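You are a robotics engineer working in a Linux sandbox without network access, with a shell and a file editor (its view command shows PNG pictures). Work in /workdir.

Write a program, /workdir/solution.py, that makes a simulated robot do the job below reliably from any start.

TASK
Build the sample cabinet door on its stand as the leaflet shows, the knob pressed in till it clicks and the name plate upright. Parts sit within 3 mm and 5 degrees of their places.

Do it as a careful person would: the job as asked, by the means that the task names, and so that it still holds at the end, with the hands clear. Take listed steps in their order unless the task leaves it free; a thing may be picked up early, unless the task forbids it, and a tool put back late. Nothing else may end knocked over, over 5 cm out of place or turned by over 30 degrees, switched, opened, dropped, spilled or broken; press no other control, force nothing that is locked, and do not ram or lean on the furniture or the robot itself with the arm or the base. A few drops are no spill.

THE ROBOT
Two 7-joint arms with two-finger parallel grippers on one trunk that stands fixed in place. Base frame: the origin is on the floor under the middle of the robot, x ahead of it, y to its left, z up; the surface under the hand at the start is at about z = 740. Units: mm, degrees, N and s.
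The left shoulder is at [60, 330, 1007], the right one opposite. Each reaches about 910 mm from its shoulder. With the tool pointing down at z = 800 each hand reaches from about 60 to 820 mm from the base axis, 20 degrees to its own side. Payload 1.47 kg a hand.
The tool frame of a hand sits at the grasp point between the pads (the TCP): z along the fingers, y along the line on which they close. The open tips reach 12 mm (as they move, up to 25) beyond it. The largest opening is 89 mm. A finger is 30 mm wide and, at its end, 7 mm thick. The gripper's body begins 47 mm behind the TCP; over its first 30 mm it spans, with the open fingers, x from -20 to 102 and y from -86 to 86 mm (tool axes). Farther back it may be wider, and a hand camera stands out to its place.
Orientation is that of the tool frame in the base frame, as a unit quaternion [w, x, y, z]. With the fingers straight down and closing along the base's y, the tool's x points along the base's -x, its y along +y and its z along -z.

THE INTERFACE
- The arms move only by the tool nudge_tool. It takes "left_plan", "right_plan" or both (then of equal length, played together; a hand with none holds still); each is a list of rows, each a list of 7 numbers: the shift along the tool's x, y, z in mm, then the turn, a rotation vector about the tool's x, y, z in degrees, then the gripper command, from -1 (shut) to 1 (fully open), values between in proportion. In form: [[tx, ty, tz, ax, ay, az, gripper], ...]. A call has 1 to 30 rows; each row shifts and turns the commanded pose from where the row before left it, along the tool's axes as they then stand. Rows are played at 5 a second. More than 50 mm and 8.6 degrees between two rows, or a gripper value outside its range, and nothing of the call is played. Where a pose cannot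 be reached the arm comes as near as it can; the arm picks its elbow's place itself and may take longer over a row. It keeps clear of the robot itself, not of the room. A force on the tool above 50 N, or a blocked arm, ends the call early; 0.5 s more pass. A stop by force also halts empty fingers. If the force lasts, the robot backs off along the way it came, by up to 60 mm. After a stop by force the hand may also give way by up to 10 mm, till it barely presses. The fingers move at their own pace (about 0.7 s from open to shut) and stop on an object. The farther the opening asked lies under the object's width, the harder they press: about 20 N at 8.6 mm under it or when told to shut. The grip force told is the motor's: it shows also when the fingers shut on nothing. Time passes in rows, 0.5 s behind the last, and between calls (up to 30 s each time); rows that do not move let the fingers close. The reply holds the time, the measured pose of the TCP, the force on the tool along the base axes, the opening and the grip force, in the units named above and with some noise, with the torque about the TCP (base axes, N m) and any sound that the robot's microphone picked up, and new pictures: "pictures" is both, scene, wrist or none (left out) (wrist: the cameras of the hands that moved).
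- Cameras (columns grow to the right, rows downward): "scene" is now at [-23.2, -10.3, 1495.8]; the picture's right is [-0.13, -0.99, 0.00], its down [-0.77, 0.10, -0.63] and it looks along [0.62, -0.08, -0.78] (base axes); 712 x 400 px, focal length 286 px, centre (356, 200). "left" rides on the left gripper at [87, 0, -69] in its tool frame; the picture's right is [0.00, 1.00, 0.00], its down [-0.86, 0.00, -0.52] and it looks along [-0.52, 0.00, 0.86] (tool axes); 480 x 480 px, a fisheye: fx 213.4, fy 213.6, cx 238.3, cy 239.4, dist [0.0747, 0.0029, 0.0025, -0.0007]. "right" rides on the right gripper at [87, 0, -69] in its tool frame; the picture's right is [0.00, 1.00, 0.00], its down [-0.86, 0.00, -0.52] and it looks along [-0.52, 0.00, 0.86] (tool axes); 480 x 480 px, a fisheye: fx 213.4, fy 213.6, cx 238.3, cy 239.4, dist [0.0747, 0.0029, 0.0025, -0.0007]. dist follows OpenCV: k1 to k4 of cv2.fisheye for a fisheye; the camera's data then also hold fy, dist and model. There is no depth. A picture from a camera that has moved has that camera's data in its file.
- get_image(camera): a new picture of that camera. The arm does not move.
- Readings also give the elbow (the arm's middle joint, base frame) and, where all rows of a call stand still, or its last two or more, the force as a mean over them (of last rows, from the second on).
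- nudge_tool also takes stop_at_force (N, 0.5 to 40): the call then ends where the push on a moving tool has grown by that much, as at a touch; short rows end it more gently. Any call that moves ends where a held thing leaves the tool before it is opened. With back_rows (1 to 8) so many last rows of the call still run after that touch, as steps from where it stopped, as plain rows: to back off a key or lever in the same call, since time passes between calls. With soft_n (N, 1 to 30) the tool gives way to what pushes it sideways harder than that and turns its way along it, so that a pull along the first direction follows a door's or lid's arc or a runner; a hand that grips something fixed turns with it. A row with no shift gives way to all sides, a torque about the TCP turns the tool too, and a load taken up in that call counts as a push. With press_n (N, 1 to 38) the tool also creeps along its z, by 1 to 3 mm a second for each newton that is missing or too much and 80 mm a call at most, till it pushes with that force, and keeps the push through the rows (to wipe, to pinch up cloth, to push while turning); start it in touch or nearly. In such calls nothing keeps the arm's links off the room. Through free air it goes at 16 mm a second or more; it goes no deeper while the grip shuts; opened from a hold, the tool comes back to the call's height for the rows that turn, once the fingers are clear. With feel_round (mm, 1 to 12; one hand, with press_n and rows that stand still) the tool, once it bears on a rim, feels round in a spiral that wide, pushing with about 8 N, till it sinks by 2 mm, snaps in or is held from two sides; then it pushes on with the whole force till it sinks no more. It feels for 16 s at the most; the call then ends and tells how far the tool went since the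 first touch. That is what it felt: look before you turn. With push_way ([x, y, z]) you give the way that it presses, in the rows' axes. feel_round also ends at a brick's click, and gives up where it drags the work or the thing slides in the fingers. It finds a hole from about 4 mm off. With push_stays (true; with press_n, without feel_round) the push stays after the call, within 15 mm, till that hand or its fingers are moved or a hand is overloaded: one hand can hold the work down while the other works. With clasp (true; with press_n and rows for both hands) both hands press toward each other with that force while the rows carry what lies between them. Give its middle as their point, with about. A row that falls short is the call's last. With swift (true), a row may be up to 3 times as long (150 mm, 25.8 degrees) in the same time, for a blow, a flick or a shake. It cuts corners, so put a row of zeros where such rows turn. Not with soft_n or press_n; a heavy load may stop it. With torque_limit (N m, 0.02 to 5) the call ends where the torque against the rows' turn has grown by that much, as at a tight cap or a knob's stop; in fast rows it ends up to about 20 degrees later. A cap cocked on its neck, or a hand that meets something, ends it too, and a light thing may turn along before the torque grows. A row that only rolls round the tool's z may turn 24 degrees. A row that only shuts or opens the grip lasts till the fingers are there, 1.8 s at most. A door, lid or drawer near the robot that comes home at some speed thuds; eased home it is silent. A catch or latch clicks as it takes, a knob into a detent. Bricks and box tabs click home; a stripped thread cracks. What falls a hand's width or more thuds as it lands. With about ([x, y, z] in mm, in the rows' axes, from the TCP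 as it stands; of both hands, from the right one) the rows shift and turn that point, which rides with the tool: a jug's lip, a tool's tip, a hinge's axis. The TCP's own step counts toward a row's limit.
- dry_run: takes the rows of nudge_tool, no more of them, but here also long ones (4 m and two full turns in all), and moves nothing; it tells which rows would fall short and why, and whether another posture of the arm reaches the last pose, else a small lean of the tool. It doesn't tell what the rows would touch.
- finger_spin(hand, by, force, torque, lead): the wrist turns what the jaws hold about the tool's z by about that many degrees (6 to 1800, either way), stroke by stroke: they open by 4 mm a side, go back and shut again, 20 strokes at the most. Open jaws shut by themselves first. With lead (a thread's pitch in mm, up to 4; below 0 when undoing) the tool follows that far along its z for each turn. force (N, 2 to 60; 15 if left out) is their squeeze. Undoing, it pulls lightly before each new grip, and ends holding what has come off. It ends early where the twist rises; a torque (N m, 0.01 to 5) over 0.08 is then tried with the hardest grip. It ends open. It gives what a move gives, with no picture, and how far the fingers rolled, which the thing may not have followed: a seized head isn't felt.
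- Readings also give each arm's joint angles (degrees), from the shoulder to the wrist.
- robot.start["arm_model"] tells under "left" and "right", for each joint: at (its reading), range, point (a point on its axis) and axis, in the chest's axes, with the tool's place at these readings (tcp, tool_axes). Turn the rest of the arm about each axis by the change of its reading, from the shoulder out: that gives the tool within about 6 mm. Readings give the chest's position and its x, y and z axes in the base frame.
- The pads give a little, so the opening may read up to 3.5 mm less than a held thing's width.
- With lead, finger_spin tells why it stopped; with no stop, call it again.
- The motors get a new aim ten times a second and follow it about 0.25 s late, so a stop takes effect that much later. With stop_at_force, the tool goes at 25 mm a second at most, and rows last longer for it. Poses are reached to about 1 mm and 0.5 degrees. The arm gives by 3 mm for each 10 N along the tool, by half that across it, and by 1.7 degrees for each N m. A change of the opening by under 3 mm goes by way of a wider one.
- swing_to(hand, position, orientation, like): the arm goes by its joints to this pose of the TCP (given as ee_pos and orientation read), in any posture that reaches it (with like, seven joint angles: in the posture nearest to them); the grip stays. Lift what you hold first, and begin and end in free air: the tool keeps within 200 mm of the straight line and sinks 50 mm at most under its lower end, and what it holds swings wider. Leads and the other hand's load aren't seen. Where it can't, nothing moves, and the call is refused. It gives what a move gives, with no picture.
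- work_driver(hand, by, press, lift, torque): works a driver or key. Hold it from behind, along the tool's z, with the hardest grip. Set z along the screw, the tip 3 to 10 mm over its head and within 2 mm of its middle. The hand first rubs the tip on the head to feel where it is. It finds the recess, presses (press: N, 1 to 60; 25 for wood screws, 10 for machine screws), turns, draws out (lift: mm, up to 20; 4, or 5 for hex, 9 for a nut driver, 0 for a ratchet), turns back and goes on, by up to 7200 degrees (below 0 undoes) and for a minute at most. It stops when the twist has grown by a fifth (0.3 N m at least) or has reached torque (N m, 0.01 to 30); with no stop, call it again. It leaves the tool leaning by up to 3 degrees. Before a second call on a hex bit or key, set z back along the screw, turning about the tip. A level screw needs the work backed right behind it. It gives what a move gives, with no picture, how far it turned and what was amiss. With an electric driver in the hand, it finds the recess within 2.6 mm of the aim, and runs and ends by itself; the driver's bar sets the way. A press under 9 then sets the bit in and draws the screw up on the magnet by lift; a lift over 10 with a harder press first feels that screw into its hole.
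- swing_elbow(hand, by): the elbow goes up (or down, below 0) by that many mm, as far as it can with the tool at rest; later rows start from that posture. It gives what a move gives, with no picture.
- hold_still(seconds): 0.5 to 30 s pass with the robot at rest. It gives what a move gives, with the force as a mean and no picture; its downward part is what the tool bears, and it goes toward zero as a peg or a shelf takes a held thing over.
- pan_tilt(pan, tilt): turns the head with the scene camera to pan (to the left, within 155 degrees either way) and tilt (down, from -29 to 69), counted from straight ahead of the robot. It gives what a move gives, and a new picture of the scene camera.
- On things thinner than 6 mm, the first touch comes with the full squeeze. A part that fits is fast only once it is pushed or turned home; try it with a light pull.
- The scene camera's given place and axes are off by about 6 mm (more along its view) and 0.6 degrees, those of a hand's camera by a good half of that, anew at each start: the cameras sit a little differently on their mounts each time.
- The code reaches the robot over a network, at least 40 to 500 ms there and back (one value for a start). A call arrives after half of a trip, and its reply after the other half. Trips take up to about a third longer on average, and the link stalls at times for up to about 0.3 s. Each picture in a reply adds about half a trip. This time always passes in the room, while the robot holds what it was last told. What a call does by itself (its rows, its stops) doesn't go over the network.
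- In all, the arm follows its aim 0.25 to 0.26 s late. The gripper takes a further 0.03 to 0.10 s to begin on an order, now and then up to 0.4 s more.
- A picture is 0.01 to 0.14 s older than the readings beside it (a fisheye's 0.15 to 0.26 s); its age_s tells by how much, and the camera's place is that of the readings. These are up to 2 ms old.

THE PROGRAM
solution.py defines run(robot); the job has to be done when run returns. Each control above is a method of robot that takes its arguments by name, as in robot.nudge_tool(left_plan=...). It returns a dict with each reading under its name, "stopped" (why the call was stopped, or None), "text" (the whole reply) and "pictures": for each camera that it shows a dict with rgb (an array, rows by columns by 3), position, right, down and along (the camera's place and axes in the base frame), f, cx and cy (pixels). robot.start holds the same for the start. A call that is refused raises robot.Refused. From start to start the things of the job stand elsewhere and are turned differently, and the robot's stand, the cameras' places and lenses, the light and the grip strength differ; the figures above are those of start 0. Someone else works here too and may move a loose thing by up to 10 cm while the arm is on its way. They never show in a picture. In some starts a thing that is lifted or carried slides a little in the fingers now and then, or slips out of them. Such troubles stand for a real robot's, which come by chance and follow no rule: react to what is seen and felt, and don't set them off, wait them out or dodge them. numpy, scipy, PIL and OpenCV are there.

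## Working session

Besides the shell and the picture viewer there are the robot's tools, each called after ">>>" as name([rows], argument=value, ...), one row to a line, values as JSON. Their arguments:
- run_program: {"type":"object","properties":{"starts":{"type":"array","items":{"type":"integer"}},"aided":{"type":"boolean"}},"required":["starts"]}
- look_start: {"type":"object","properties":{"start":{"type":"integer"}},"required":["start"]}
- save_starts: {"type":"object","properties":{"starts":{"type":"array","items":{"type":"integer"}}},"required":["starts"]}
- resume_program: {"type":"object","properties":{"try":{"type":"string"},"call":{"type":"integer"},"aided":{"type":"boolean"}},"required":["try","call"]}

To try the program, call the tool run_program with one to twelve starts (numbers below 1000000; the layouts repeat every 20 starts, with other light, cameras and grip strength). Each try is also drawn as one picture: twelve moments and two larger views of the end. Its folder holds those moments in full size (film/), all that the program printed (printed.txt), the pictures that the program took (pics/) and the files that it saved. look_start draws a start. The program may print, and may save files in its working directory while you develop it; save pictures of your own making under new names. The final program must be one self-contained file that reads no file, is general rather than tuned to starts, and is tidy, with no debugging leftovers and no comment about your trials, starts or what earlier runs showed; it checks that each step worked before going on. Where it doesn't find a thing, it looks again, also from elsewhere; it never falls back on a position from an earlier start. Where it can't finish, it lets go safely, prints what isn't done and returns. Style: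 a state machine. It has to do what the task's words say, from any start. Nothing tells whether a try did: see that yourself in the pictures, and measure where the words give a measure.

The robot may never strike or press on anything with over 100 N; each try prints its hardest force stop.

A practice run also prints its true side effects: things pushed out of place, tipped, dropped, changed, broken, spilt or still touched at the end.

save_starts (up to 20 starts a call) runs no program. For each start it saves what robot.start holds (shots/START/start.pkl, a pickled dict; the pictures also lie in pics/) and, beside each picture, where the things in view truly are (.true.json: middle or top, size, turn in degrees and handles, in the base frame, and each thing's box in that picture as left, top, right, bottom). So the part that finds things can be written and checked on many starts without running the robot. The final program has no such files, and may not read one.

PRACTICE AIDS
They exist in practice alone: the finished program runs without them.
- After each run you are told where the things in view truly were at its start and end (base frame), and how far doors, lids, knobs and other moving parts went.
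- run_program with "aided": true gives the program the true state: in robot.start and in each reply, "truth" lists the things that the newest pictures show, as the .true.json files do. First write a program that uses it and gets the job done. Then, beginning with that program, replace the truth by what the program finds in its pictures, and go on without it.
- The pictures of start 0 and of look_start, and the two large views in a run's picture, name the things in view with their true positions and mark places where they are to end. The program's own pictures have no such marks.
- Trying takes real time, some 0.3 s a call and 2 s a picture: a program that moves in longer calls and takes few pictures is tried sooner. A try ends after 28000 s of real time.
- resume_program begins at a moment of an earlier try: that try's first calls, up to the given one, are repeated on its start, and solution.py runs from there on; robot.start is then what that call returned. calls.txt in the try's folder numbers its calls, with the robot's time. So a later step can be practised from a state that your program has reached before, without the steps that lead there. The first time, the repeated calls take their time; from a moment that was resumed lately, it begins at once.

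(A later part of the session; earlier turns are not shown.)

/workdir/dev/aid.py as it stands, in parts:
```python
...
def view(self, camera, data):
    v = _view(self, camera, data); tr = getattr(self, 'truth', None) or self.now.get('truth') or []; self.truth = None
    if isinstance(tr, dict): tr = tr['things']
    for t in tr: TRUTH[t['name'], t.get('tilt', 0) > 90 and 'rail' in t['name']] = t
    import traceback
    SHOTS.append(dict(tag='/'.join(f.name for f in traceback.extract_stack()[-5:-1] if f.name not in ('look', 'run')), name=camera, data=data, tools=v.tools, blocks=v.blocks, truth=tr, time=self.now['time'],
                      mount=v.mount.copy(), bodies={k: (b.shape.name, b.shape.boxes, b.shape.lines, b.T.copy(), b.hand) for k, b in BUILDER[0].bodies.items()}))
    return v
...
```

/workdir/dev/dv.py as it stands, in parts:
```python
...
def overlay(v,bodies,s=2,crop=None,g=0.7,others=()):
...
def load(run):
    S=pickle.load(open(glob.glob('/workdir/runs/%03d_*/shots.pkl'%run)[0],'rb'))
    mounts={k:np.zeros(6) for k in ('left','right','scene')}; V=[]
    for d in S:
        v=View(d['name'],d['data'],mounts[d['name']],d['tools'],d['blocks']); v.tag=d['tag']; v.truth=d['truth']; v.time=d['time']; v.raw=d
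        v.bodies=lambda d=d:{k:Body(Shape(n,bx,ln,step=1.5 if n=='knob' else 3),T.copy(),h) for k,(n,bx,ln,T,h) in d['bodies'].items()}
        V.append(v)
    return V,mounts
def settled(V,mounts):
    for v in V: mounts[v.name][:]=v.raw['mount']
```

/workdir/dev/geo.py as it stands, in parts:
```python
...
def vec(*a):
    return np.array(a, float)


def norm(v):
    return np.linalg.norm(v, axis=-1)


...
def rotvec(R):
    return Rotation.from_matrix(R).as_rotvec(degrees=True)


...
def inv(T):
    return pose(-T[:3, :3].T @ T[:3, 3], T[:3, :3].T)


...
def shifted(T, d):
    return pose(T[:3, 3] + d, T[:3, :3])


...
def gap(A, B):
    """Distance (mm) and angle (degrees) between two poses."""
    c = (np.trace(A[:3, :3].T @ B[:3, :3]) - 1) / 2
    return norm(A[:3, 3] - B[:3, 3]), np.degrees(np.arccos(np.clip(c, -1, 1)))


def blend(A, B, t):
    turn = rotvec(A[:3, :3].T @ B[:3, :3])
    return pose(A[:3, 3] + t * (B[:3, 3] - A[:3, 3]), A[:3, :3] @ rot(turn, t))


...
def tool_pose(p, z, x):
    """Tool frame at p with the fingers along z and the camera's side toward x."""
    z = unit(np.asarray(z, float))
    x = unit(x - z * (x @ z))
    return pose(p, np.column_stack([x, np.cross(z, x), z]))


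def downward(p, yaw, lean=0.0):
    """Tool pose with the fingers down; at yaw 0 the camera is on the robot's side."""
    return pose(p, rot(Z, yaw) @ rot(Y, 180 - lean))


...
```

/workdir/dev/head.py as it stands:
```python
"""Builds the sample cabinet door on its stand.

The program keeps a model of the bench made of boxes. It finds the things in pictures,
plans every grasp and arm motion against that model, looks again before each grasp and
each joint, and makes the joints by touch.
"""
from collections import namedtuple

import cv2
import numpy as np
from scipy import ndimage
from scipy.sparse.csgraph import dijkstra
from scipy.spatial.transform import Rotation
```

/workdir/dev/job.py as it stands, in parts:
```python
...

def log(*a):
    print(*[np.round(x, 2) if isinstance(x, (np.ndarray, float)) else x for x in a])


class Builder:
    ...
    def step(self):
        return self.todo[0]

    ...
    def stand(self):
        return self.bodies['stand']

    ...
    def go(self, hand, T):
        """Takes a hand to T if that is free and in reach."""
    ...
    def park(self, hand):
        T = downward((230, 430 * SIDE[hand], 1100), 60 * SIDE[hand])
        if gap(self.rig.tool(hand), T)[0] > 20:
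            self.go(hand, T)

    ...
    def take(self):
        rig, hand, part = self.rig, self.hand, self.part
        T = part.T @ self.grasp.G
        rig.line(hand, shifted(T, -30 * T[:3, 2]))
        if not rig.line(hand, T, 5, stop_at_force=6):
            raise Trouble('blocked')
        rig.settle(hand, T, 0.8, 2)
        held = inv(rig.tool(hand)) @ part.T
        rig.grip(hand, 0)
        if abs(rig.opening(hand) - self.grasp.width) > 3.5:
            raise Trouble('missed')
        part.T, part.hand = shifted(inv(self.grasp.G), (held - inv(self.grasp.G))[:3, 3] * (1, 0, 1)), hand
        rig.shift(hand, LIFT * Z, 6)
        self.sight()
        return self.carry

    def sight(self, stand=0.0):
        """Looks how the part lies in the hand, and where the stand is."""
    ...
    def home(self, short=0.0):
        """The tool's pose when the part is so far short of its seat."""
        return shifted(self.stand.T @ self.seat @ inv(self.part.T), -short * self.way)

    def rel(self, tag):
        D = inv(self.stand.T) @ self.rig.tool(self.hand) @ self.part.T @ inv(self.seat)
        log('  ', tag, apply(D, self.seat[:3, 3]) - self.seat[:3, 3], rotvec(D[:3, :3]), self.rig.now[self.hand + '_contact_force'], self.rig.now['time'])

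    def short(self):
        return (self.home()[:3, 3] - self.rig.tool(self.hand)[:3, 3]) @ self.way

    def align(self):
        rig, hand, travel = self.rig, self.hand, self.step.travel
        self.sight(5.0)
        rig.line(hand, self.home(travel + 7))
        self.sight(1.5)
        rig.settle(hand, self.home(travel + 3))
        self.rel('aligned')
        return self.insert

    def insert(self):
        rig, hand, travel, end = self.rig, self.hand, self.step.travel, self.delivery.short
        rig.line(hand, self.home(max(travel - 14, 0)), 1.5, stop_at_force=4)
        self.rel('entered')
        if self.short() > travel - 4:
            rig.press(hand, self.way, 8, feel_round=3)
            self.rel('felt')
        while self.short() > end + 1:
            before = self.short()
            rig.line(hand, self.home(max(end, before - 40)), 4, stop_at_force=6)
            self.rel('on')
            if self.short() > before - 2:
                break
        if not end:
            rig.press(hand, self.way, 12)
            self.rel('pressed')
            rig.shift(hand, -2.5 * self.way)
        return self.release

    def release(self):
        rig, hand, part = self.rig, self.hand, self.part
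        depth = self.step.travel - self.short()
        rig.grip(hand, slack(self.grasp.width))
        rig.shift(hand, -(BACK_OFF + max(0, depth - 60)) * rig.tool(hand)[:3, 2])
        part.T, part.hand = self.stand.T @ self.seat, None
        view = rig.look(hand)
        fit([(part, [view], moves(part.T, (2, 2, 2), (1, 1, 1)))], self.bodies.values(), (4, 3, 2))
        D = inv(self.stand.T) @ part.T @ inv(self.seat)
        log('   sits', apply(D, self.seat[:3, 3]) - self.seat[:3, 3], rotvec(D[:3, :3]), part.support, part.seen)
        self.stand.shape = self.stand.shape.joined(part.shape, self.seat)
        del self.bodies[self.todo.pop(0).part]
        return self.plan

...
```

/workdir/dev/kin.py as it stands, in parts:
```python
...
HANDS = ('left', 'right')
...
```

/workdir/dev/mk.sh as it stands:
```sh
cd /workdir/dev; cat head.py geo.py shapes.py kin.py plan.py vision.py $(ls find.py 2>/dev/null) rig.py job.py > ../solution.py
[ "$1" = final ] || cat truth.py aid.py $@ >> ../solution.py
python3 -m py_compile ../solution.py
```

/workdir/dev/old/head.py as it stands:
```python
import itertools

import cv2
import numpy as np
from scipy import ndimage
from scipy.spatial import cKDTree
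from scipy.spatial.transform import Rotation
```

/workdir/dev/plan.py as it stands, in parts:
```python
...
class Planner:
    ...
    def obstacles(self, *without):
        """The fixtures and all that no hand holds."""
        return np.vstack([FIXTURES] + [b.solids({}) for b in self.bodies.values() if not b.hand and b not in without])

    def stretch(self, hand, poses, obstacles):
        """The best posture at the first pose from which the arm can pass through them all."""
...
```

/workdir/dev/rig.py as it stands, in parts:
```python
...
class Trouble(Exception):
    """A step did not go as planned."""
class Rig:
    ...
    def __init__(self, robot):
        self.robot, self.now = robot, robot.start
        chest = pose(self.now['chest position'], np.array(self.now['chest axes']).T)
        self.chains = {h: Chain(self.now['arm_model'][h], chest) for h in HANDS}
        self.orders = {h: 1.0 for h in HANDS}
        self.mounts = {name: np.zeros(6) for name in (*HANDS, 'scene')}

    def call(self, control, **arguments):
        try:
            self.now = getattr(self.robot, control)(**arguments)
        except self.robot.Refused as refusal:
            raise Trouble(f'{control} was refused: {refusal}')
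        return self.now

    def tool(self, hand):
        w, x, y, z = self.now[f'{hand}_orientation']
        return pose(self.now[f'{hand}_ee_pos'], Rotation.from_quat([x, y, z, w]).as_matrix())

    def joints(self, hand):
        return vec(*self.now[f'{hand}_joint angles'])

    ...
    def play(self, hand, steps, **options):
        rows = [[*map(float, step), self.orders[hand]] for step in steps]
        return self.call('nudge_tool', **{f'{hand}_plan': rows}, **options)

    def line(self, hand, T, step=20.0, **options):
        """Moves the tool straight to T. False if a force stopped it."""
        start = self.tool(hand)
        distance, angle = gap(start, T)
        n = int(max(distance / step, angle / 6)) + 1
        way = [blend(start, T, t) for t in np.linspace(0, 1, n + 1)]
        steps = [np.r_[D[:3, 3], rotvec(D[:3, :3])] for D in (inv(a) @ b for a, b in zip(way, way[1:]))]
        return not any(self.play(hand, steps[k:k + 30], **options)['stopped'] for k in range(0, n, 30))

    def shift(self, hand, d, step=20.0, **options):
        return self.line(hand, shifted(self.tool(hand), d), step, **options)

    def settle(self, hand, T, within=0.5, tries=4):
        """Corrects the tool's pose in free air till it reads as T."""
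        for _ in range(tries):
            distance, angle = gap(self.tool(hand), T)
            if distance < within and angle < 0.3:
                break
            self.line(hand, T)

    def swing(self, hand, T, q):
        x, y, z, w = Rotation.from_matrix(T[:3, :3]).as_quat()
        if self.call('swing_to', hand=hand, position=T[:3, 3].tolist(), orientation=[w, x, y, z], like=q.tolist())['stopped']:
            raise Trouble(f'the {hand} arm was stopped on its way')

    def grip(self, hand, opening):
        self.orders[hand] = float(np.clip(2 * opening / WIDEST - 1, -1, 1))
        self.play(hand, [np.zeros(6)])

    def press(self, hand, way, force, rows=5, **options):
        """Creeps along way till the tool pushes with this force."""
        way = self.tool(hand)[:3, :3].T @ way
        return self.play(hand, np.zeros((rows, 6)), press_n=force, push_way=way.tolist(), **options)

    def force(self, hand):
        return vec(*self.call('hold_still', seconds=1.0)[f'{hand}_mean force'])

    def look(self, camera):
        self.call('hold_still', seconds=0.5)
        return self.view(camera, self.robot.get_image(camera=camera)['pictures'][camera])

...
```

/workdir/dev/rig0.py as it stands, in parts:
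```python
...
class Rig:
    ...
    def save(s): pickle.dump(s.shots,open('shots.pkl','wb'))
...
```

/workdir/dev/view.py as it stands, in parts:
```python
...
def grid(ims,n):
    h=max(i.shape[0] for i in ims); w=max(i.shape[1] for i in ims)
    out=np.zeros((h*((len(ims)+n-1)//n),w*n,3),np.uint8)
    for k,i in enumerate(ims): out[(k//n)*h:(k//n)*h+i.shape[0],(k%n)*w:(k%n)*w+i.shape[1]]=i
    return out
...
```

View /workdir/v.png

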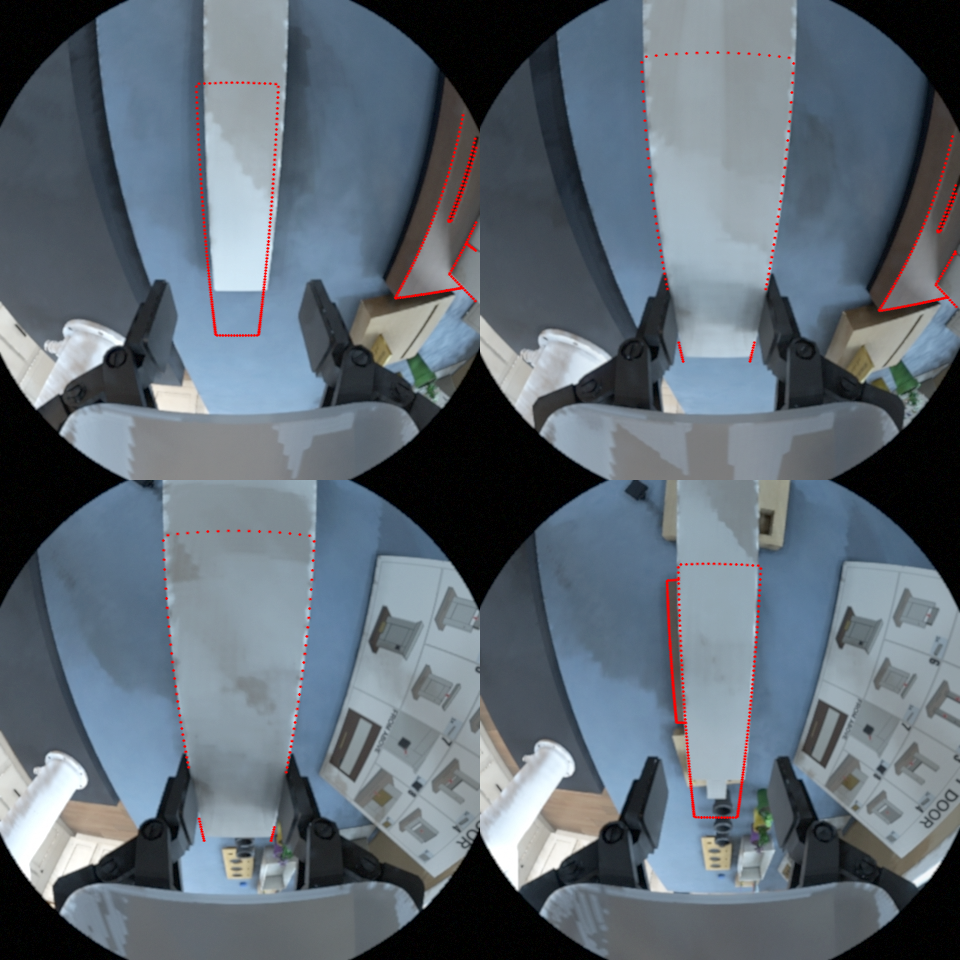

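```bash
cd /workdir/dev
cat > x2.py <<'E'
def experiment(b):
    state=b.survey
    while not (state==b.insert and b.step.part=='knob'): state=state()
    r,h=b.rig,b.hand
    r.swing('left',*(lambda T:(T,b.planner.stretch('left',[T],b.planner.obstacles()).q))(tool_pose((400,30,1000),vec(0.4,-1,-0.7),-Z)))
    for k in range(16):
        r.shift(h,b.way*1.3); f=r.force(h); b.rel('step'); log('      f',f)
        if k in (3,9,15): r.look('left'); r.look(h)
        if norm(f)>20: break
    r.shift(h,-b.way*4); f=r.force(h); b.rel('back'); log('      f',f)
    r.grip(h,40); r.shift(h,-60*r.tool(h)[:3,2]); r.look(h); r.look('left')
E
sh mk.sh x2.py
```

```text
(no output)
```

>>> run_program(starts=[11], aided=true)

```text
start 11: the program ran to its end; ended at 306 s after 199 calls; force stops 0; side effects: sd stile0 is still touched; picture: runs/012_start11/film.png
truly, at the start (base frame, mm): sample stand middle [538.0, -181.0, 756.0], turned -91.0 degrees; plain stile middle [653.0, -2.0, 854.0], turned -89.0 degrees; drilled stile middle [599.0, 63.0, 854.0], turned -89.0 degrees; door rail middle [419.0, -10.0, 759.0], turned 3.0 degrees; door rail middle [418.0, -116.0, 759.0], turned -89.0 degrees; door panel middle [566.0, -411.0, 814.0], turned -90.0 degrees; crown moulding middle [328.0, -193.0, 751.0], turned -87.0 degrees; name plate middle [491.0, -410.0, 773.0], turned -90.0 degrees; square knob middle [467.0, 134.0, 750.0], turned 37.0 degrees; amber strip middle [471.0, 202.0, 746.0], turned -83.0 degrees; slate strip middle [526.0, 187.0, 746.0], turned -87.0 degrees; panel holder middle [531.0, -410.0, 754.0], turned -90.0 degrees; stile holder middle [595.0, 30.0, 755.0], turned -89.0 degrees; pearl strip middle [626.0, 187.0,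 746.0], turned -88.0 degrees; black strip middle [541.0, 327.0, 746.0], turned -88.0 degrees
truly, at the end (base frame, mm): sample stand middle [538.0, -181.0, 756.0], turned -91.0 degrees; plain stile middle [454.0, -96.0, 786.0], turned -97.0 degrees; drilled stile middle [546.0, -258.0, 856.0], turned -91.0 degrees; door rail middle [549.0, -163.0, 803.0], turned 97.0 degrees; door rail middle [418.0, -116.0, 759.0], turned -89.0 degrees; door panel middle [547.0, -173.0, 888.0], turned -90.0 degrees; crown moulding middle [328.0, -193.0, 751.0], turned -87.0 degrees; name plate middle [491.0, -410.0, 773.0], turned -90.0 degrees; square knob middle [467.0, 134.0, 750.0], turned 37.0 degrees; stile holder middle [595.0, 30.0, 755.0], turned -89.0 degrees; slate strip middle [526.0, 187.0, 746.0], turned -87.0 degrees; panel holder middle [531.0, -410.0, 754.0], turned -90.0 degrees; amber strip middle [471.0, 202.0, 746.0], turned -83.0 degrees; pearl strip middle [626.0, 187.0, 746.0], turned -88.0 degrees; square stone tile middle [691.0, 187.0, 746.0], turned -96.0 degrees; leaflet middle [825.0, -223.0, 873.0], turned -99.0 degrees
4, -0.7, 0.0] 148.8
   pressed [-1.95  5.5  21.39] [0.32 0.34 0.21] [-1.9, 0.0, 11.4] 150.4
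   sits [ 0.62 -1.37 -0.52] [-1.08  0.27 -0.87] 0.15 196.48
== drilled stile right 19 5.3 lean 30.0 30.0 t 155.3
  seen [0.3  0.03 0.  ] 0.25 0.89 116.06
  held [-0.65 -0.06 -0.03] [-0.14 -0.2   0.07] 0.9
  held [ 0.17  0.2  -0.51] [ 0.09 -0.06  0.03] 0.94 stand [-0.26  0.15] 0.09 0.8 185.48
  held [ 0.12 -0.28  0.15] [-0.08  0.06 -0.07] 0.94 stand [0.47 0.03] -0.0 0.8 186.87
   aligned [-0.4   0.47 24.73] [-0.04 -0.05  0.18] [0.0, -0.7, -1.6] 181.6
   entered [-1.3  -0.01  8.58] [ 0.15  0.31 -0.38] [0.4, -0.7, -1.0] 184.7
   on [-1.13 -0.2   0.64] [0.06 0.05 0.23] [0.1, 0.2, 3.0] 185.9
   pressed [-0.85  1.3   0.64] [0.06 0.05 0.23] [-0.9, -0.2, 10.3] 187.5
   sits [ 1.22 -0.07 -0.04] [-0.07  0.01  0.08] 0.9 116.8
== lower rail right 19 5.95 lean 0.0 0.0 t 192.2
  seen [0.7  0.61 0.  ] 0.04 0.9 96.96
  held [0.05 0.91 0.85] [-0.14  0.16  0.22] 0.83
  held [-0.38 -0.93  2.6 ] [ 0.04  0.24 -0.35] 0.85 stand [0.44 0.01] -0.08 0.83 201.22
  held [-0.19 -0.03  0.16] [0.05 0.07 0.25] 0.86 stand [-0.1  -0.02] -0.07 0.8 209.07
   aligned [  0.12   0.62 193.6 ] [ 0.02  0.09 -0.19] [-0.5, -0.3, -0.7] 235.1
   entered [ -0.57   0.01 175.2 ] [ 0.02  0.09 -0.19] [0.1, 0.4, -0.5] 238.2
   on [  0.97  -0.01 136.  ] [0.11 0.18 0.29] [-0.4, 0.5, -0.4] 241.0
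   on [ -1.18  -0.6  106.79] [ 0.03 -0.39 -0.19] [1.0, 0.4, -1.1] 243.3
   ! nudge_tool {'heard': 'thud'}
   sits [-0.14 -1.52  0.32] [0.25 0.   1.17] 0.54 34.45
== panel right 6 0.84 lean 0.0 0.0 t 247.4
  seen [-1.99 -0.28  0.  ] 2.36 0.89 107.08
  held [-0.09  0.07  1.28] [ 0.   -0.27  0.26] 0.77
  held [-0.61  0.03 -1.35] [-0.07 -0.04 -0.32] 0.78 stand [ 0.84 -0.55] -0.06 0.66 208.84
  held [ 1.02  0.44 -0.92] [-0.13 -0.17  0.04] 0.85 stand [-0.2   0.74] 0.2 0.66 205.6
   aligned [ -0.27  -0.43 164.2 ] [0.04 0.33 0.29] [0.6, 0.2, -0.9] 274.7
   entered [  0.1   -1.01 147.19] [-0.04 -0.24 -0.19] [0.0, 0.9, -0.2] 277.7
   on [  0.29   0.76 107.7 ] [0.12 0.25 0.29] [0.1, 0.7, -2.2] 280.6
   on [-0.04  0.29 67.99] [-0.04  0.08 -0.11] [-0.3, -0.3, -0.5] 283.4
   on [-1.55  0.08 29.8 ] [-0.05  0.41 -0.19] [0.2, 1.0, 1.8] 286.2
   on [-0.83  0.14 28.39] [ 0.12  0.09 -0.19] [-0.5, -0.2, 0.4] 287.3
   pressed [-0.84  2.02 26.8 ] [ 0.2   0.17 -0.19] [-0.7, -2.0, 11.4] 288.9
   sits [ 0.   -0.07  0.6 ] [ 0.04 -0.05  0.07] 0.75 58.59
== upper rail right 19 0.87 lean 0.0 0.0 t 294.7
  seen [0.04 1.66 0.  ] 0.12 0.55 96.9
TROUBLE blocked
```

```bash
cd /workdir; head -16 runs/012_start11/printed.txt | cut -c1-190; python3 - <<'E'
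import sys; sys.path.insert(0,'/workdir/dev')
from dv import *
V,m=load(12); settled(V,m)
ims=[]
for i in (13,14,16,17):
    B=V[i].bodies(); ims.append(overlay(V[i],[B['plain stile'],B['stand']],1))
save('/workdir/v.png',grid(ims,2))
E
```

```text
mounts [ 2.72 -1.67  0.   -0.14  0.11 -0.2 ] [-0.66 -4.36 -5.14 -0.32  0.32 -0.01] [-2.16  0.39 -1.03  0.34 -0.16  0.72] [0.86 0.89 0.89 0.83 0.74 0.84 0.78 0.69 0.57]
== plain stile right 19 5.31 lean 30.0 30.0 t 92.4
  seen [0.25 1.11 0.  ] 0.1 0.92 208.66
  held [-0.62 -0.21  1.23] [-0.18 -0.12 -0.04] 0.91
  held [-0.62  0.11 -0.14] [0.02 0.04 0.04] 0.93 stand [-0.78 -0.11] -0.07 0.92 178.54
  held [-0.38 -0.14  0.13] [-0.13  0.17 -0.06] 0.92 stand [-0.21  0.12] -0.08 0.91 179.18
   aligned [-0.85  0.69 24.9 ] [0.1  0.47 0.02] [0.2, -0.5, -1.0] 128.8
   entered [-0.38  1.93 22.26] [ 0.26  0.16 -0.02] [-0.3, -0.4, 0.4] 130.4
   ! nudge_tool {'ool went since the first touch': [1.8, 0.6, -0.8]}
   felt [-2.12  5.15 21.29] [ 0.45  0.34 -1.17] [0.0, -0.4, 6.1] 147.7
   on [-1.89  5.19 21.37] [ 0.41  0.24 -0.4 ] [0.4, -0.7, 0.0] 148.8
   pressed [-1.95  5.5  21.39] [0.32 0.34 0.21] [-1.9, 0.0, 11.4] 150.4
   sits [ 0.62 -1.37 -0.52] [-1.08  0.27 -0.87] 0.15 196.48
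== drilled stile right 19 5.3 lean 30.0 30.0 t 155.3
  seen [0.3  0.03 0.  ] 0.25 0.89 116.06
  held [-0.65 -0.06 -0.03] [-0.14 -0.2   0.07] 0.9
```

View /workdir/v.png

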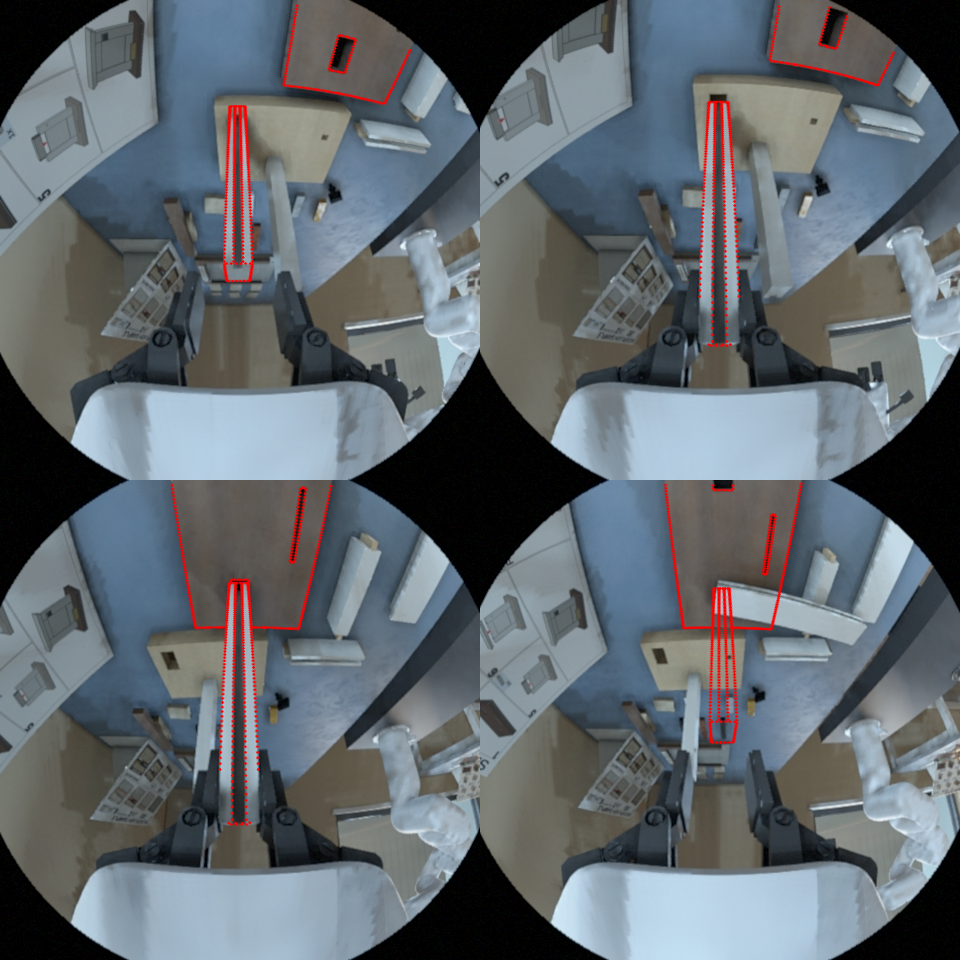

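```bash
cd /workdir/dev; cat > x3.py <<'E'
def experiment(b):
    r=b.rig; b.park('left'); h='right'; out=[]
    for T in (downward((540,-150,1030),-90),downward((520,-120,1030),-270,25)):
        b.go(h,T); C=T.copy(); out.append(('swing',r.tool(h)[:3,3]-C[:3,3],rotvec(r.tool(h)[:3,:3]@C[:3,:3].T),r.joints(h)))
        def mv(tag,d,n=1,**kw):
            nonlocal C
            s=np.r_[C[:3,:3].T@vec(*d)/n,0,0,0]; r.play(h,[s]*n,**kw); C=shifted(C,vec(*d))
            out.append((tag+str(d),r.tool(h)[:3,3]-C[:3,3],rotvec(r.tool(h)[:3,:3]@C[:3,:3].T),r.joints(h)))
        for k in range(4): mv('zero',(0,0,0))
        r.call('hold_still',seconds=2); out.append(('hold',r.tool(h)[:3,3]-C[:3,3],rotvec(r.tool(h)[:3,:3]@C[:3,:3].T),r.joints(h)))
        for k in range(4): mv('dn',(0,0,-3),2)
        for k in range(3): mv('up',(0,0,3),2); mv('dn',(0,0,-3),2)
        for k in range(3): mv('up',(0,0,8),2); mv('sdn',(0,0,-8),6,stop_at_force=3)
        for k in range(4): mv('x',(0.4,0,0))
        for k in range(3): mv('zero',(0,0,0),10)
    for o in out: print('%-16s'%o[0],o[1],o[2],o[3].round(1))
E
sh mk.sh x3.py
```

```text
(no output)
```

>>> run_program(starts=[11], aided=true)

```text
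start 11: the program ran to its end; ended at 80 s after 60 calls; force stops 0; side effects: none; picture: runs/013_start11/film.png
truly, at the start (base frame, mm): sample stand middle [538.0, -181.0, 756.0], turned -91.0 degrees; plain stile middle [653.0, -2.0, 854.0], turned -89.0 degrees; drilled stile middle [599.0, 63.0, 854.0], turned -89.0 degrees; door rail middle [419.0, -10.0, 759.0], turned 3.0 degrees; door rail middle [418.0, -116.0, 759.0], turned -89.0 degrees; door panel middle [566.0, -411.0, 814.0], turned -90.0 degrees; crown moulding middle [328.0, -193.0, 751.0], turned -87.0 degrees; name plate middle [491.0, -410.0, 773.0], turned -90.0 degrees; square knob middle [467.0, 134.0, 750.0], turned 37.0 degrees; amber strip middle [471.0, 202.0, 746.0], turned -83.0 degrees; slate strip middle [526.0, 187.0, 746.0], turned -87.0 degrees; panel holder middle [531.0, -410.0, 754.0], turned -90.0 degrees; stile holder middle [595.0, 30.0, 755.0], turned -89.0 degrees; pearl strip middle [626.0, 187.0, 746.0], turned -88.0 degrees; black strip middle [541.0, 327.0, 746.0], turned -88.0 degrees
truly, at the end (base frame, mm): sample stand middle [538.0, -181.0, 756.0], turned -91.0 degrees; plain stile middle [653.0, -2.0, 854.0], turned -89.0 degrees; drilled stile middle [599.0, 63.0, 854.0], turned -89.0 degrees; door rail middle [419.0, -10.0, 759.0], turned 3.0 degrees; door rail middle [418.0, -116.0, 759.0], turned -89.0 degrees; door panel middle [566.0, -411.0, 814.0], turned -90.0 degrees; crown moulding middle [328.0, -193.0, 751.0], turned -87.0 degrees; name plate middle [491.0, -410.0, 773.0], turned -90.0 degrees; square knob middle [467.0, 134.0, 750.0], turned 37.0 degrees; stile holder middle [595.0, 30.0, 755.0], turned -89.0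 degrees; leaflet middle [825.0, -223.0, 873.0], turned -99.0 degrees; panel holder middle [531.0, -410.0, 754.0], turned -90.0 degrees; slate strip middle [526.0, 187.0, 746.0], turned -87.0 degrees; pearl strip middle [626.0, 187.0, 746.0], turned -88.0 degrees; amber strip middle [471.0, 202.0, 746.0], turned -83.0 degrees; square stone tile middle [691.0, 187.0, 746.0], turned -96.0 degrees
0.22  0.13] [107.8 -20.4 -83.9 112.2   3.1  60.4 111.2]
zero(0, 0, 0)    [ 0.1  0.1 -0.2] [-0.09  0.22  0.13] [107.8 -20.4 -83.9 112.2   3.1  60.4 111.2]
hold             [ 0.1  0.  -0.2] [-0.09  0.22  0.13] [107.8 -20.4 -83.9 112.2   3.1  60.4 111.2]
dn(0, 0, -3)     [ 0.3 -0.2 -0.1] [-0.09  0.22  0.13] [107.9 -20.4 -84.2 112.6   3.2  60.  111. ]
dn(0, 0, -3)     [ 0.2 -0.2  0.4] [-0.09  0.22  0.13] [108.1 -20.4 -84.4 112.9   3.2  59.5 110.9]
dn(0, 0, -3)     [0.6 0.8 0.2] [-0.09  0.22  0.13] [108.7 -20.4 -85.1 113.2   3.3  59.  110.8]
dn(0, 0, -3)     [0.5 0.4 0.1] [-0.09  0.22  0.13] [109.  -20.4 -85.4 113.6   3.3  58.6 110.6]
up(0, 0, 3)      [ 0.4  0.9 -0.4] [-0.09  0.22  0.13] [108.7 -20.3 -85.  113.3   3.3  58.9 110.7]
dn(0, 0, -3)     [ 0.6  0.2 -0.1] [-0.09  0.22  0.13] [108.9 -20.3 -85.4 113.6   3.3  58.6 110.5]
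up(0, 0, 3)      [ 0.5  0.5 -0.5] [-0.09  0.22  0.13] [108.6 -20.2 -85.1 113.3   3.4  58.9 110.6]
dn(0, 0, -3)     [ 0.5  0.2 -0.4] [-0.09  0.22  0.13] [108.9 -20.2 -85.5 113.6   3.4  58.6 110.5]
up(0, 0, 3)      [ 0.4  0.6 -0.5] [-0.09  0.22  0.13] [108.5 -20.2 -85.  113.4   3.5  58.9 110.5]
dn(0, 0, -3)     [ 0.4  0.2 -0.4] [-0.09  0.22  0.13] [108.8 -20.2 -85.4 113.7   3.5  58.6 110.4]
up(0, 0, 8)      [-0.1  0.5 -0.1] [-0.09  0.22  0.13] [107.9 -19.9 -84.3 112.7   3.7  59.8 110.7]
sdn(0, 0, -8)    [ 0.2  0.3 -0.8] [-0.09  0.22  0.13] [108.7 -20.  -85.3 113.7   3.8  58.5 110.2]
up(0, 0, 8)      [-0.3  0.9 -0.2] [-0.09  0.22  0.13] [108.  -20.6 -84.1 112.8   3.   59.7 111.2]
sdn(0, 0, -8)    [ 0.   0.5 -0.6] [-0.09  0.22  0.13] [108.7 -20.6 -85.1 113.8   3.1  58.5 110.8]
up(0, 0, 8)      [-0.3  0.4 -0.9] [-0.09  0.22  0.13] [108.  -20.3 -84.2 112.9   3.2  59.6 111. ]
sdn(0, 0, -8)    [-0.2 -0.2 -0.8] [-0.09  0.22  0.13] [108.4 -20.4 -85.  113.9   3.3  58.5 110.5]
x(0.4, 0, 0)     [ 0.5 -0.7 -1. ] [-0.09  0.25 -0.03] [108.8 -20.4 -85.5 113.7   3.3  58.5 110.5]
x(0.4, 0, 0)     [ 0.  -0.4 -0.9] [-0.09  0.22  0.13] [108.8 -20.4 -85.4 113.7   3.3  58.5 110.5]
x(0.4, 0, 0)     [-0.4 -0.4 -0.9] [-0.09  0.22  0.13] [108.8 -20.4 -85.4 113.7   3.3  58.5 110.5]
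x(0.4, 0, 0)     [ 0.5  0.1 -0.7] [-0.09  0.22  0.13] [109.6 -20.3 -86.1 113.4   3.3  58.6 110.5]
zero(0, 0, 0)    [ 0.4  0.1 -0.7] [-0.09  0.22  0.13] [109.6 -20.3 -86.1 113.4   3.3  58.6 110.5]
zero(0, 0, 0)    [ 0.4  0.1 -0.7] [-0.09  0.22  0.13] [109.6 -20.3 -86.1 113.4   3.3  58.6 110.5]
zero(0, 0, 0)    [ 0.4  0.1 -0.7] [-0.09  0.22  0.13] [109.6 -20.3 -86.1 113.4   3.3  58.6 110.5]
```

```bash
cd /workdir/dev
python3 - <<'E'
s=open('rig.py').read()
s=s.replace("""        self.orders = {h: 1.0 for h in HANDS}
""","""        self.orders = {h: 1.0 for h in HANDS}
        self.aims = {h: self.tool(h) for h in HANDS}
""")
a=s.index("    def line(self"); b=s.index("    def grip(self")
s=s[:a]+'''    def line(self, hand, T, step=20.0, **options):
        """Moves the tool straight from its last aim to T. False if a force stopped it."""
        start = self.aims[hand]
        distance, angle = gap(start, T)
        n = int(max(distance / step, angle / 6)) + 1
        way = [blend(start, T, t) for t in np.linspace(0, 1, n + 1)]
        steps = [np.r_[D[:3, 3], rotvec(D[:3, :3])] for D in (inv(a) @ b for a, b in zip(way, way[1:]))]
        stopped = any(self.play(hand, steps[k:k + 30], **options)['stopped'] for k in range(0, n, 30))
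        self.aims[hand] = self.tool(hand) if stopped else T
        return not stopped

    def shift(self, hand, d, step=20.0, **options):
        return self.line(hand, shifted(self.aims[hand], d), step, **options)

    def settle(self, hand, T, within=0.5):
        """Moves to T through free air, and corrects the aim till the tool reads as there."""
        self.line(hand, T)
        for _ in range(3):
            distance, angle = gap(self.tool(hand), T)
            if distance < within and angle < 0.25:
                break
            self.aims[hand] = blend(T, self.tool(hand), 0.8)
            self.line(hand, T)

    def swing(self, hand, T, q):
        x, y, z, w = Rotation.from_matrix(T[:3, :3]).as_quat()
        stopped = self.call('swing_to', hand=hand, position=T[:3, 3].tolist(), orientation=[w, x, y, z], like=q.tolist())['stopped']
        self.aims[hand] = self.tool(hand) if stopped else T
        if stopped:
            raise Trouble(f'the {hand} arm was stopped on its way')

'''+s[b:]
s=s.replace("""        return self.play(hand, np.zeros((rows, 6)), press_n=force, push_way=way.tolist(), **options)
""","""        self.play(hand, np.zeros((rows, 6)), press_n=force, push_way=way.tolist(), **options)
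        self.aims[hand] = self.tool(hand)
""")
open('rig.py','w').write(s)
s=open('job.py').read()
a=s.index("    def align(self"); b=s.index("    def release(self")
s=s[:a]+'''    def align(self):
        rig, hand, travel = self.rig, self.hand, self.step.travel
        self.sight(5.0)
        rig.line(hand, self.home(travel + 6))
        self.sight(1.5)
        return self.enter

    def enter(self):
        rig, hand, travel = self.rig, self.hand, self.step.travel
        R = self.stand.T[:3, :3]
        for k, (u, v) in enumerate(PROBES):
            offset = R @ (u * X + v * np.cross(X, self.step.way))
            rig.settle(hand, shifted(self.home(travel + 3), offset))
            self.rel('aligned')
            rig.shift(hand, self.way * (3 + min(10, travel)), 1.5, stop_at_force=3)
            self.rel('entered')
            if self.short() < travel - min(5, travel / 2):
                return self.insert
            rig.shift(hand, -self.way * 4)
            if k % 4 == 0:
                self.sight(1.0)
        raise Trouble('no entry')

    def insert(self):
        rig, hand, end = self.rig, self.hand, self.delivery.short
        while self.short() > end + 1:
            before = self.short()
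            rig.shift(hand, self.way * min(80, before - end), 4, stop_at_force=6)
            self.rel('on')
            if self.short() > before - 2:
                break
        if not end:
            rig.press(hand, self.way, 12)
            self.rel('pressed')
            log('    f', rig.force(hand))
            rig.shift(hand, -2.5 * self.way)
            log('    f', rig.force(hand))
        return self.release

'''+s[b:]
s=s.replace("def log(","PROBES = [(0, 0), (0, 0)] + [(r * np.cos(a), r * np.sin(a)) for r, n in ((1, 6), (2, 10)) for a in np.arange(n) * 2 * np.pi / n]\n\n\ndef log(")
s=s.replace("        rig.settle(hand, T, 0.8, 2)\n","        rig.settle(hand, T, 0.9)\n")
open('job.py','w').write(s)
s=open('x2.py').read()
s=s.replace("state==b.insert and","state==b.enter and").replace("    for k in range(16):","    r.settle(h,b.home(13)); b.rel('aligned')\n    for k in range(16):")
open('x2.py','w').write(s)
s=open('aid.py').read()
s=s.replace("    v = _view(self, camera, data); tr =","    v = _view(self, camera, data); tr =")
open('aid.py','w').write(s)
E
sh mk.sh x2.py; grep -n -B1 -A1 "TROUBLE" ../runs/012_start11/printed.txt | cut -c1-100
```

```text
49-  seen [0.04 1.66 0.  ] 0.12 0.55 96.9
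50:TROUBLE blocked
```

>>> run_program(starts=[14], aided=true)

```text
start 14: the program ran to its end; ended at 445 s after 259 calls; force stops 0; side effects: sd crown is still touched; picture: runs/014_start14/film.png
truly, at the start (base frame, mm): sample stand middle [566.0, -27.0, 756.0], turned -82.0 degrees; plain stile middle [659.0, 175.0, 854.0], turned -81.0 degrees; drilled stile middle [596.0, 232.0, 854.0], turned -81.0 degrees; door rail middle [361.0, -59.0, 759.0], turned -100.0 degrees; door rail middle [417.0, 16.0, 759.0], turned -89.0 degrees; door panel middle [629.0, -263.0, 814.0], turned -94.0 degrees; crown moulding middle [283.0, -109.0, 751.0], turned -89.0 degrees; name plate middle [554.0, -258.0, 773.0], turned -94.0 degrees; square knob middle [485.0, 180.0, 750.0], turned -169.0 degrees; panel holder middle [594.0, -261.0, 754.0], turned -94.0 degrees; wick cup middle [566.0, -386.0, 769.0], turned -90.0 degrees; slate strip middle [526.0, 337.0, 746.0], turned -87.0 degrees; stile holder middle [597.0, 199.0, 755.0], turned -81.0 degrees; amber strip middle [576.0, 337.0, 746.0], turned -94.0 degrees; basil pot middle [671.0, -386.0, 791.0], turned -90.0 degrees; pearl strip middle [626.0, 337.0, 746.0], turned -88.0 degrees
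truly, at the end (base frame, mm): sample stand middle [566.0, -27.0, 756.0], turned -82.0 degrees; plain stile middle [566.0, 51.0, 856.0], turned -82.0 degrees; drilled stile middle [586.0, -101.0, 856.0], turned -83.0 degrees; door rail middle [576.0, -25.0, 791.0], turned -82.0 degrees; door rail middle [576.0, -23.0, 943.0], turned -83.0 degrees; door panel middle [576.0, -25.0, 867.0], turned -82.0 degrees; crown moulding middle [322.0, -18.0, 751.0], turned -90.0 degrees; name plate middle [554.0, -258.0, 773.0], turned -94.0 degrees; square knob middle [485.0, 180.0, 750.0], turned -169.0 degrees; panel holder middle [594.0, -261.0, 754.0], turned -94.0 degrees; wick cup middle [566.0, -386.0, 769.0], turned -90.0 degrees; stile holder middle [597.0, 199.0, 755.0], turned -81.0 degrees
.5, 1.0, 9.6] 227.3
    f [-1.27  0.76 10.74]
    f [-0.77  0.31  8.8 ]
   sits [-0.39  0.06  0.44] [0.01 0.12 0.15] 0.92 51.24
== lower rail right 19 6.12 lean 15.0 15.0 t 237.2
  seen [ 0.41 -0.32  0.  ] 0.03 0.92 89.66
  held [-0.34  0.29 -0.97] [-0.07  0.31  0.01] 0.91
  held [ 0.1  -0.22  0.08] [ 0.03 -0.47 -0.03] 0.91 stand [ 0.29 -0.07] -0.12 0.89 171.68
  held [-0.26  0.5  -0.05] [-0.09 -0.08  0.14] 0.9 stand [0.37 0.36] -0.05 0.89 179.82
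   aligned [ -0.24  -0.27 193.16] [-0.02 -0.08 -0.13] [-0.1, 0.3, -0.4] 293.4
   entered [  0.36  -0.35 179.66] [-0.02 -0.08 -0.13] [-0.7, -0.7, -0.1] 296.2
   on [ 0.05 -0.41 98.76] [-0.02 -0.08 -0.13] [0.2, -0.2, 0.3] 301.4
   on [-0.48  0.17 91.56] [-0.02 -0.08 -0.13] [-0.1, 0.2, 0.4] 302.7
   sits [-1.47 -0.24  1.04] [ 0.01 -0.14 -0.09] 0.96 62.75
== panel right 6 3.35 lean 15.0 15.0 t 307.6
  seen [-0.35 -0.49  0.  ] 0.1 0.84 110.58
  held [ 0.09  0.61 -0.11] [-0.02  0.72  0.16] 0.72
  held [ 0.3  -0.29 -0.49] [ 0.22  0.18 -0.21] 0.92 stand [-0.22 -0.25] 0.02 0.83 179.62
  held [ 0.46  0.29 -0.08] [-0.06 -0.11  0.05] 0.93 stand [-0.56  0.05] -0.03 0.83 189.41
   aligned [ -0.35  -0.08 163.88] [-0.19  0.2   0.29] [1.4, -0.3, -0.5] 345.1
   entered [ -0.2   -1.06 149.58] [-0.09  0.2  -0.21] [-0.1, 0.7, -1.1] 347.8
   on [-0.55 -0.71 70.28] [-0.09  0.2  -0.21] [-0.1, 0.4, -1.2] 352.9
   on [-0.77  0.82  1.59] [-0.15  0.44 -0.2 ] [-0.1, -0.6, 3.0] 357.6
   on [-0.72  1.22  1.49] [-0.15  0.44 -0.2 ] [-0.7, -0.8, 4.9] 358.7
   pressed [-0.96  1.48  1.01] [-0.06  0.69 -0.29] [0.2, -3.4, 12.0] 360.6
    f [-0.96 -3.4  11.8 ]
    f [-1.03 -2.49  8.09]
   sits [-0.    0.27 -0.15] [-0.16  0.    0.35] 0.74 66.29
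== upper rail right 19 3.2 lean 15.0 15.0 t 372.2
  seen [ 0.06 -0.86  0.  ] 0.0 0.93 89.63
  held [-0.33  0.46 -0.6 ] [-0.05 -0.11 -0.1 ] 0.82
  held [ 0.17 -0.06 -0.13] [ 0.03 -0.07  0.03] 0.87 stand [0.19 0.18] -0.16 0.8 172.42
  held [-0.19 -0.1  -0.01] [0.02 0.03 0.  ] 0.88 stand [0.22 0.05] 0.04 0.77 175.86
   aligned [-0.63  0.35 41.11] [-0.38  0.11 -0.07] [-0.1, 0.7, -1.4] 412.6
   entered [-0.06  0.07 27.71] [-0.38  0.11 -0.07] [1.2, -0.1, -1.0] 415.4
   on [ 0.07 -0.45  0.51] [-0.38  0.11 -0.07] [0.1, -0.7, 0.2] 417.8
   pressed [-0.1   1.3   0.21] [ 0.1   0.07 -0.13] [1.0, -1.3, 11.2] 419.7
    f [ 0.23 -1.64 11.35]
    f [-0.01 -1.51  8.96]
   sits [-0.46  0.17  2.12] [-0.02 -0.08 -0.04] 0.92 89.77
== crown right 45 4.66 lean 0.0 0.0 t 429.9
  seen [ 0.05 -0.09  0.  ] 0.12 0.97 157.37
TROUBLE blocked
```

```bash
cd /workdir/dev
sed -i "s/    state=b.survey/    b.todo=[s for s in b.todo if s.part in ('drilled stile','knob')]; state=b.survey/; s/tool_pose((400,30,1000),vec(0.4,-1,-0.7),-Z)/tool_pose((440,30,990),vec(0.4,-1,-0.5),-Z)/; s/^    r.swing('left',.*(tool_pose(\(.*\)))$/    b.go('left',tool_pose(\1))/" x2.py; cat x2.py; sh mk.sh x2.py
```

```text
def experiment(b):
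    b.todo=[s for s in b.todo if s.part in ('drilled stile','knob')]; state=b.survey
    while not (state==b.enter and b.step.part=='knob'): state=state()
    r,h=b.rig,b.hand
    b.go('left',tool_pose((440,30,990),vec(0.4,-1,-0.5),-Z)))
    r.settle(h,b.home(13)); b.rel('aligned')
    for k in range(16):
        r.shift(h,b.way*1.3); f=r.force(h); b.rel('step'); log('      f',f)
        if k in (3,9,15): r.look('left'); r.look(h)
        if norm(f)>20: break
    r.shift(h,-b.way*4); f=r.force(h); b.rel('back'); log('      f',f)
    r.grip(h,40); r.shift(h,-60*r.tool(h)[:3,2]); r.look(h); r.look('left')  File "../solution.py", line 1106
    b.go('left',tool_pose((440,30,990),vec(0.4,-1,-0.5),-Z)))
                                                            ^
SyntaxError: unmatched ')'
```

>>> run_program(starts=[11], aided=true)

```text
start 11: the program crashed; ended at 0 s after 0 calls; force stops 0; side effects: none; picture: runs/015_start11/film.png
truly, at the start (base frame, mm): sample stand middle [538.0, -181.0, 756.0], turned -91.0 degrees; plain stile middle [653.0, -2.0, 854.0], turned -89.0 degrees; drilled stile middle [599.0, 63.0, 854.0], turned -89.0 degrees; door rail middle [419.0, -10.0, 759.0], turned 3.0 degrees; door rail middle [418.0, -116.0, 759.0], turned -89.0 degrees; door panel middle [566.0, -411.0, 814.0], turned -90.0 degrees; crown moulding middle [328.0, -193.0, 751.0], turned -87.0 degrees; name plate middle [491.0, -410.0, 773.0], turned -90.0 degrees; square knob middle [467.0, 134.0, 750.0], turned 37.0 degrees; amber strip middle [471.0, 202.0, 746.0], turned -83.0 degrees; slate strip middle [526.0, 187.0, 746.0], turned -87.0 degrees; panel holder middle [531.0, -410.0, 754.0], turned -90.0 degrees; stile holder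 middle [595.0, 30.0, 755.0], turned -89.0 degrees; pearl strip middle [626.0, 187.0, 746.0], turned -88.0 degrees; black strip middle [541.0, 327.0, 746.0], turned -88.0 degrees
truly, at the end (base frame, mm): sample stand middle [538.0, -181.0, 756.0], turned -91.0 degrees; plain stile middle [653.0, -2.0, 854.0], turned -89.0 degrees; drilled stile middle [599.0, 63.0, 854.0], turned -89.0 degrees; door rail middle [419.0, -10.0, 759.0], turned 3.0 degrees; door rail middle [418.0, -116.0, 759.0], turned -89.0 degrees; door panel middle [566.0, -411.0, 814.0], turned -90.0 degrees; crown moulding middle [328.0, -193.0, 751.0], turned -87.0 degrees; name plate middle [491.0, -410.0, 773.0], turned -90.0 degrees; square knob middle [467.0, 134.0, 750.0], turned 37.0 degrees; amber strip middle [471.0, 202.0, 746.0], turned -83.0 degrees; slate strip middle [526.0, 187.0, 746.0], turned -87.0 degrees; panel holder middle [531.0, -410.0, 754.0], turned -90.0 degrees; stile holder middle [595.0, 30.0, 755.0], turned -89.0 degrees; pearl strip middle [626.0, 187.0, 746.0], turned -88.0 degrees; black strip middle [541.0, 327.0, 746.0], turned -88.0 degrees
Traceback (most recent call last):
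  File "solution.py", line 1106
    b.go('left',tool_pose((440,30,990),vec(0.4,-1,-0.5),-Z)))
                                                            ^
SyntaxError: unmatched ')'
```

```bash
cd /workdir/dev; sed -i 's/-Z)))$/-Z))/' x2.py; sh mk.sh x2.py && echo ok
```

```text
ok
```

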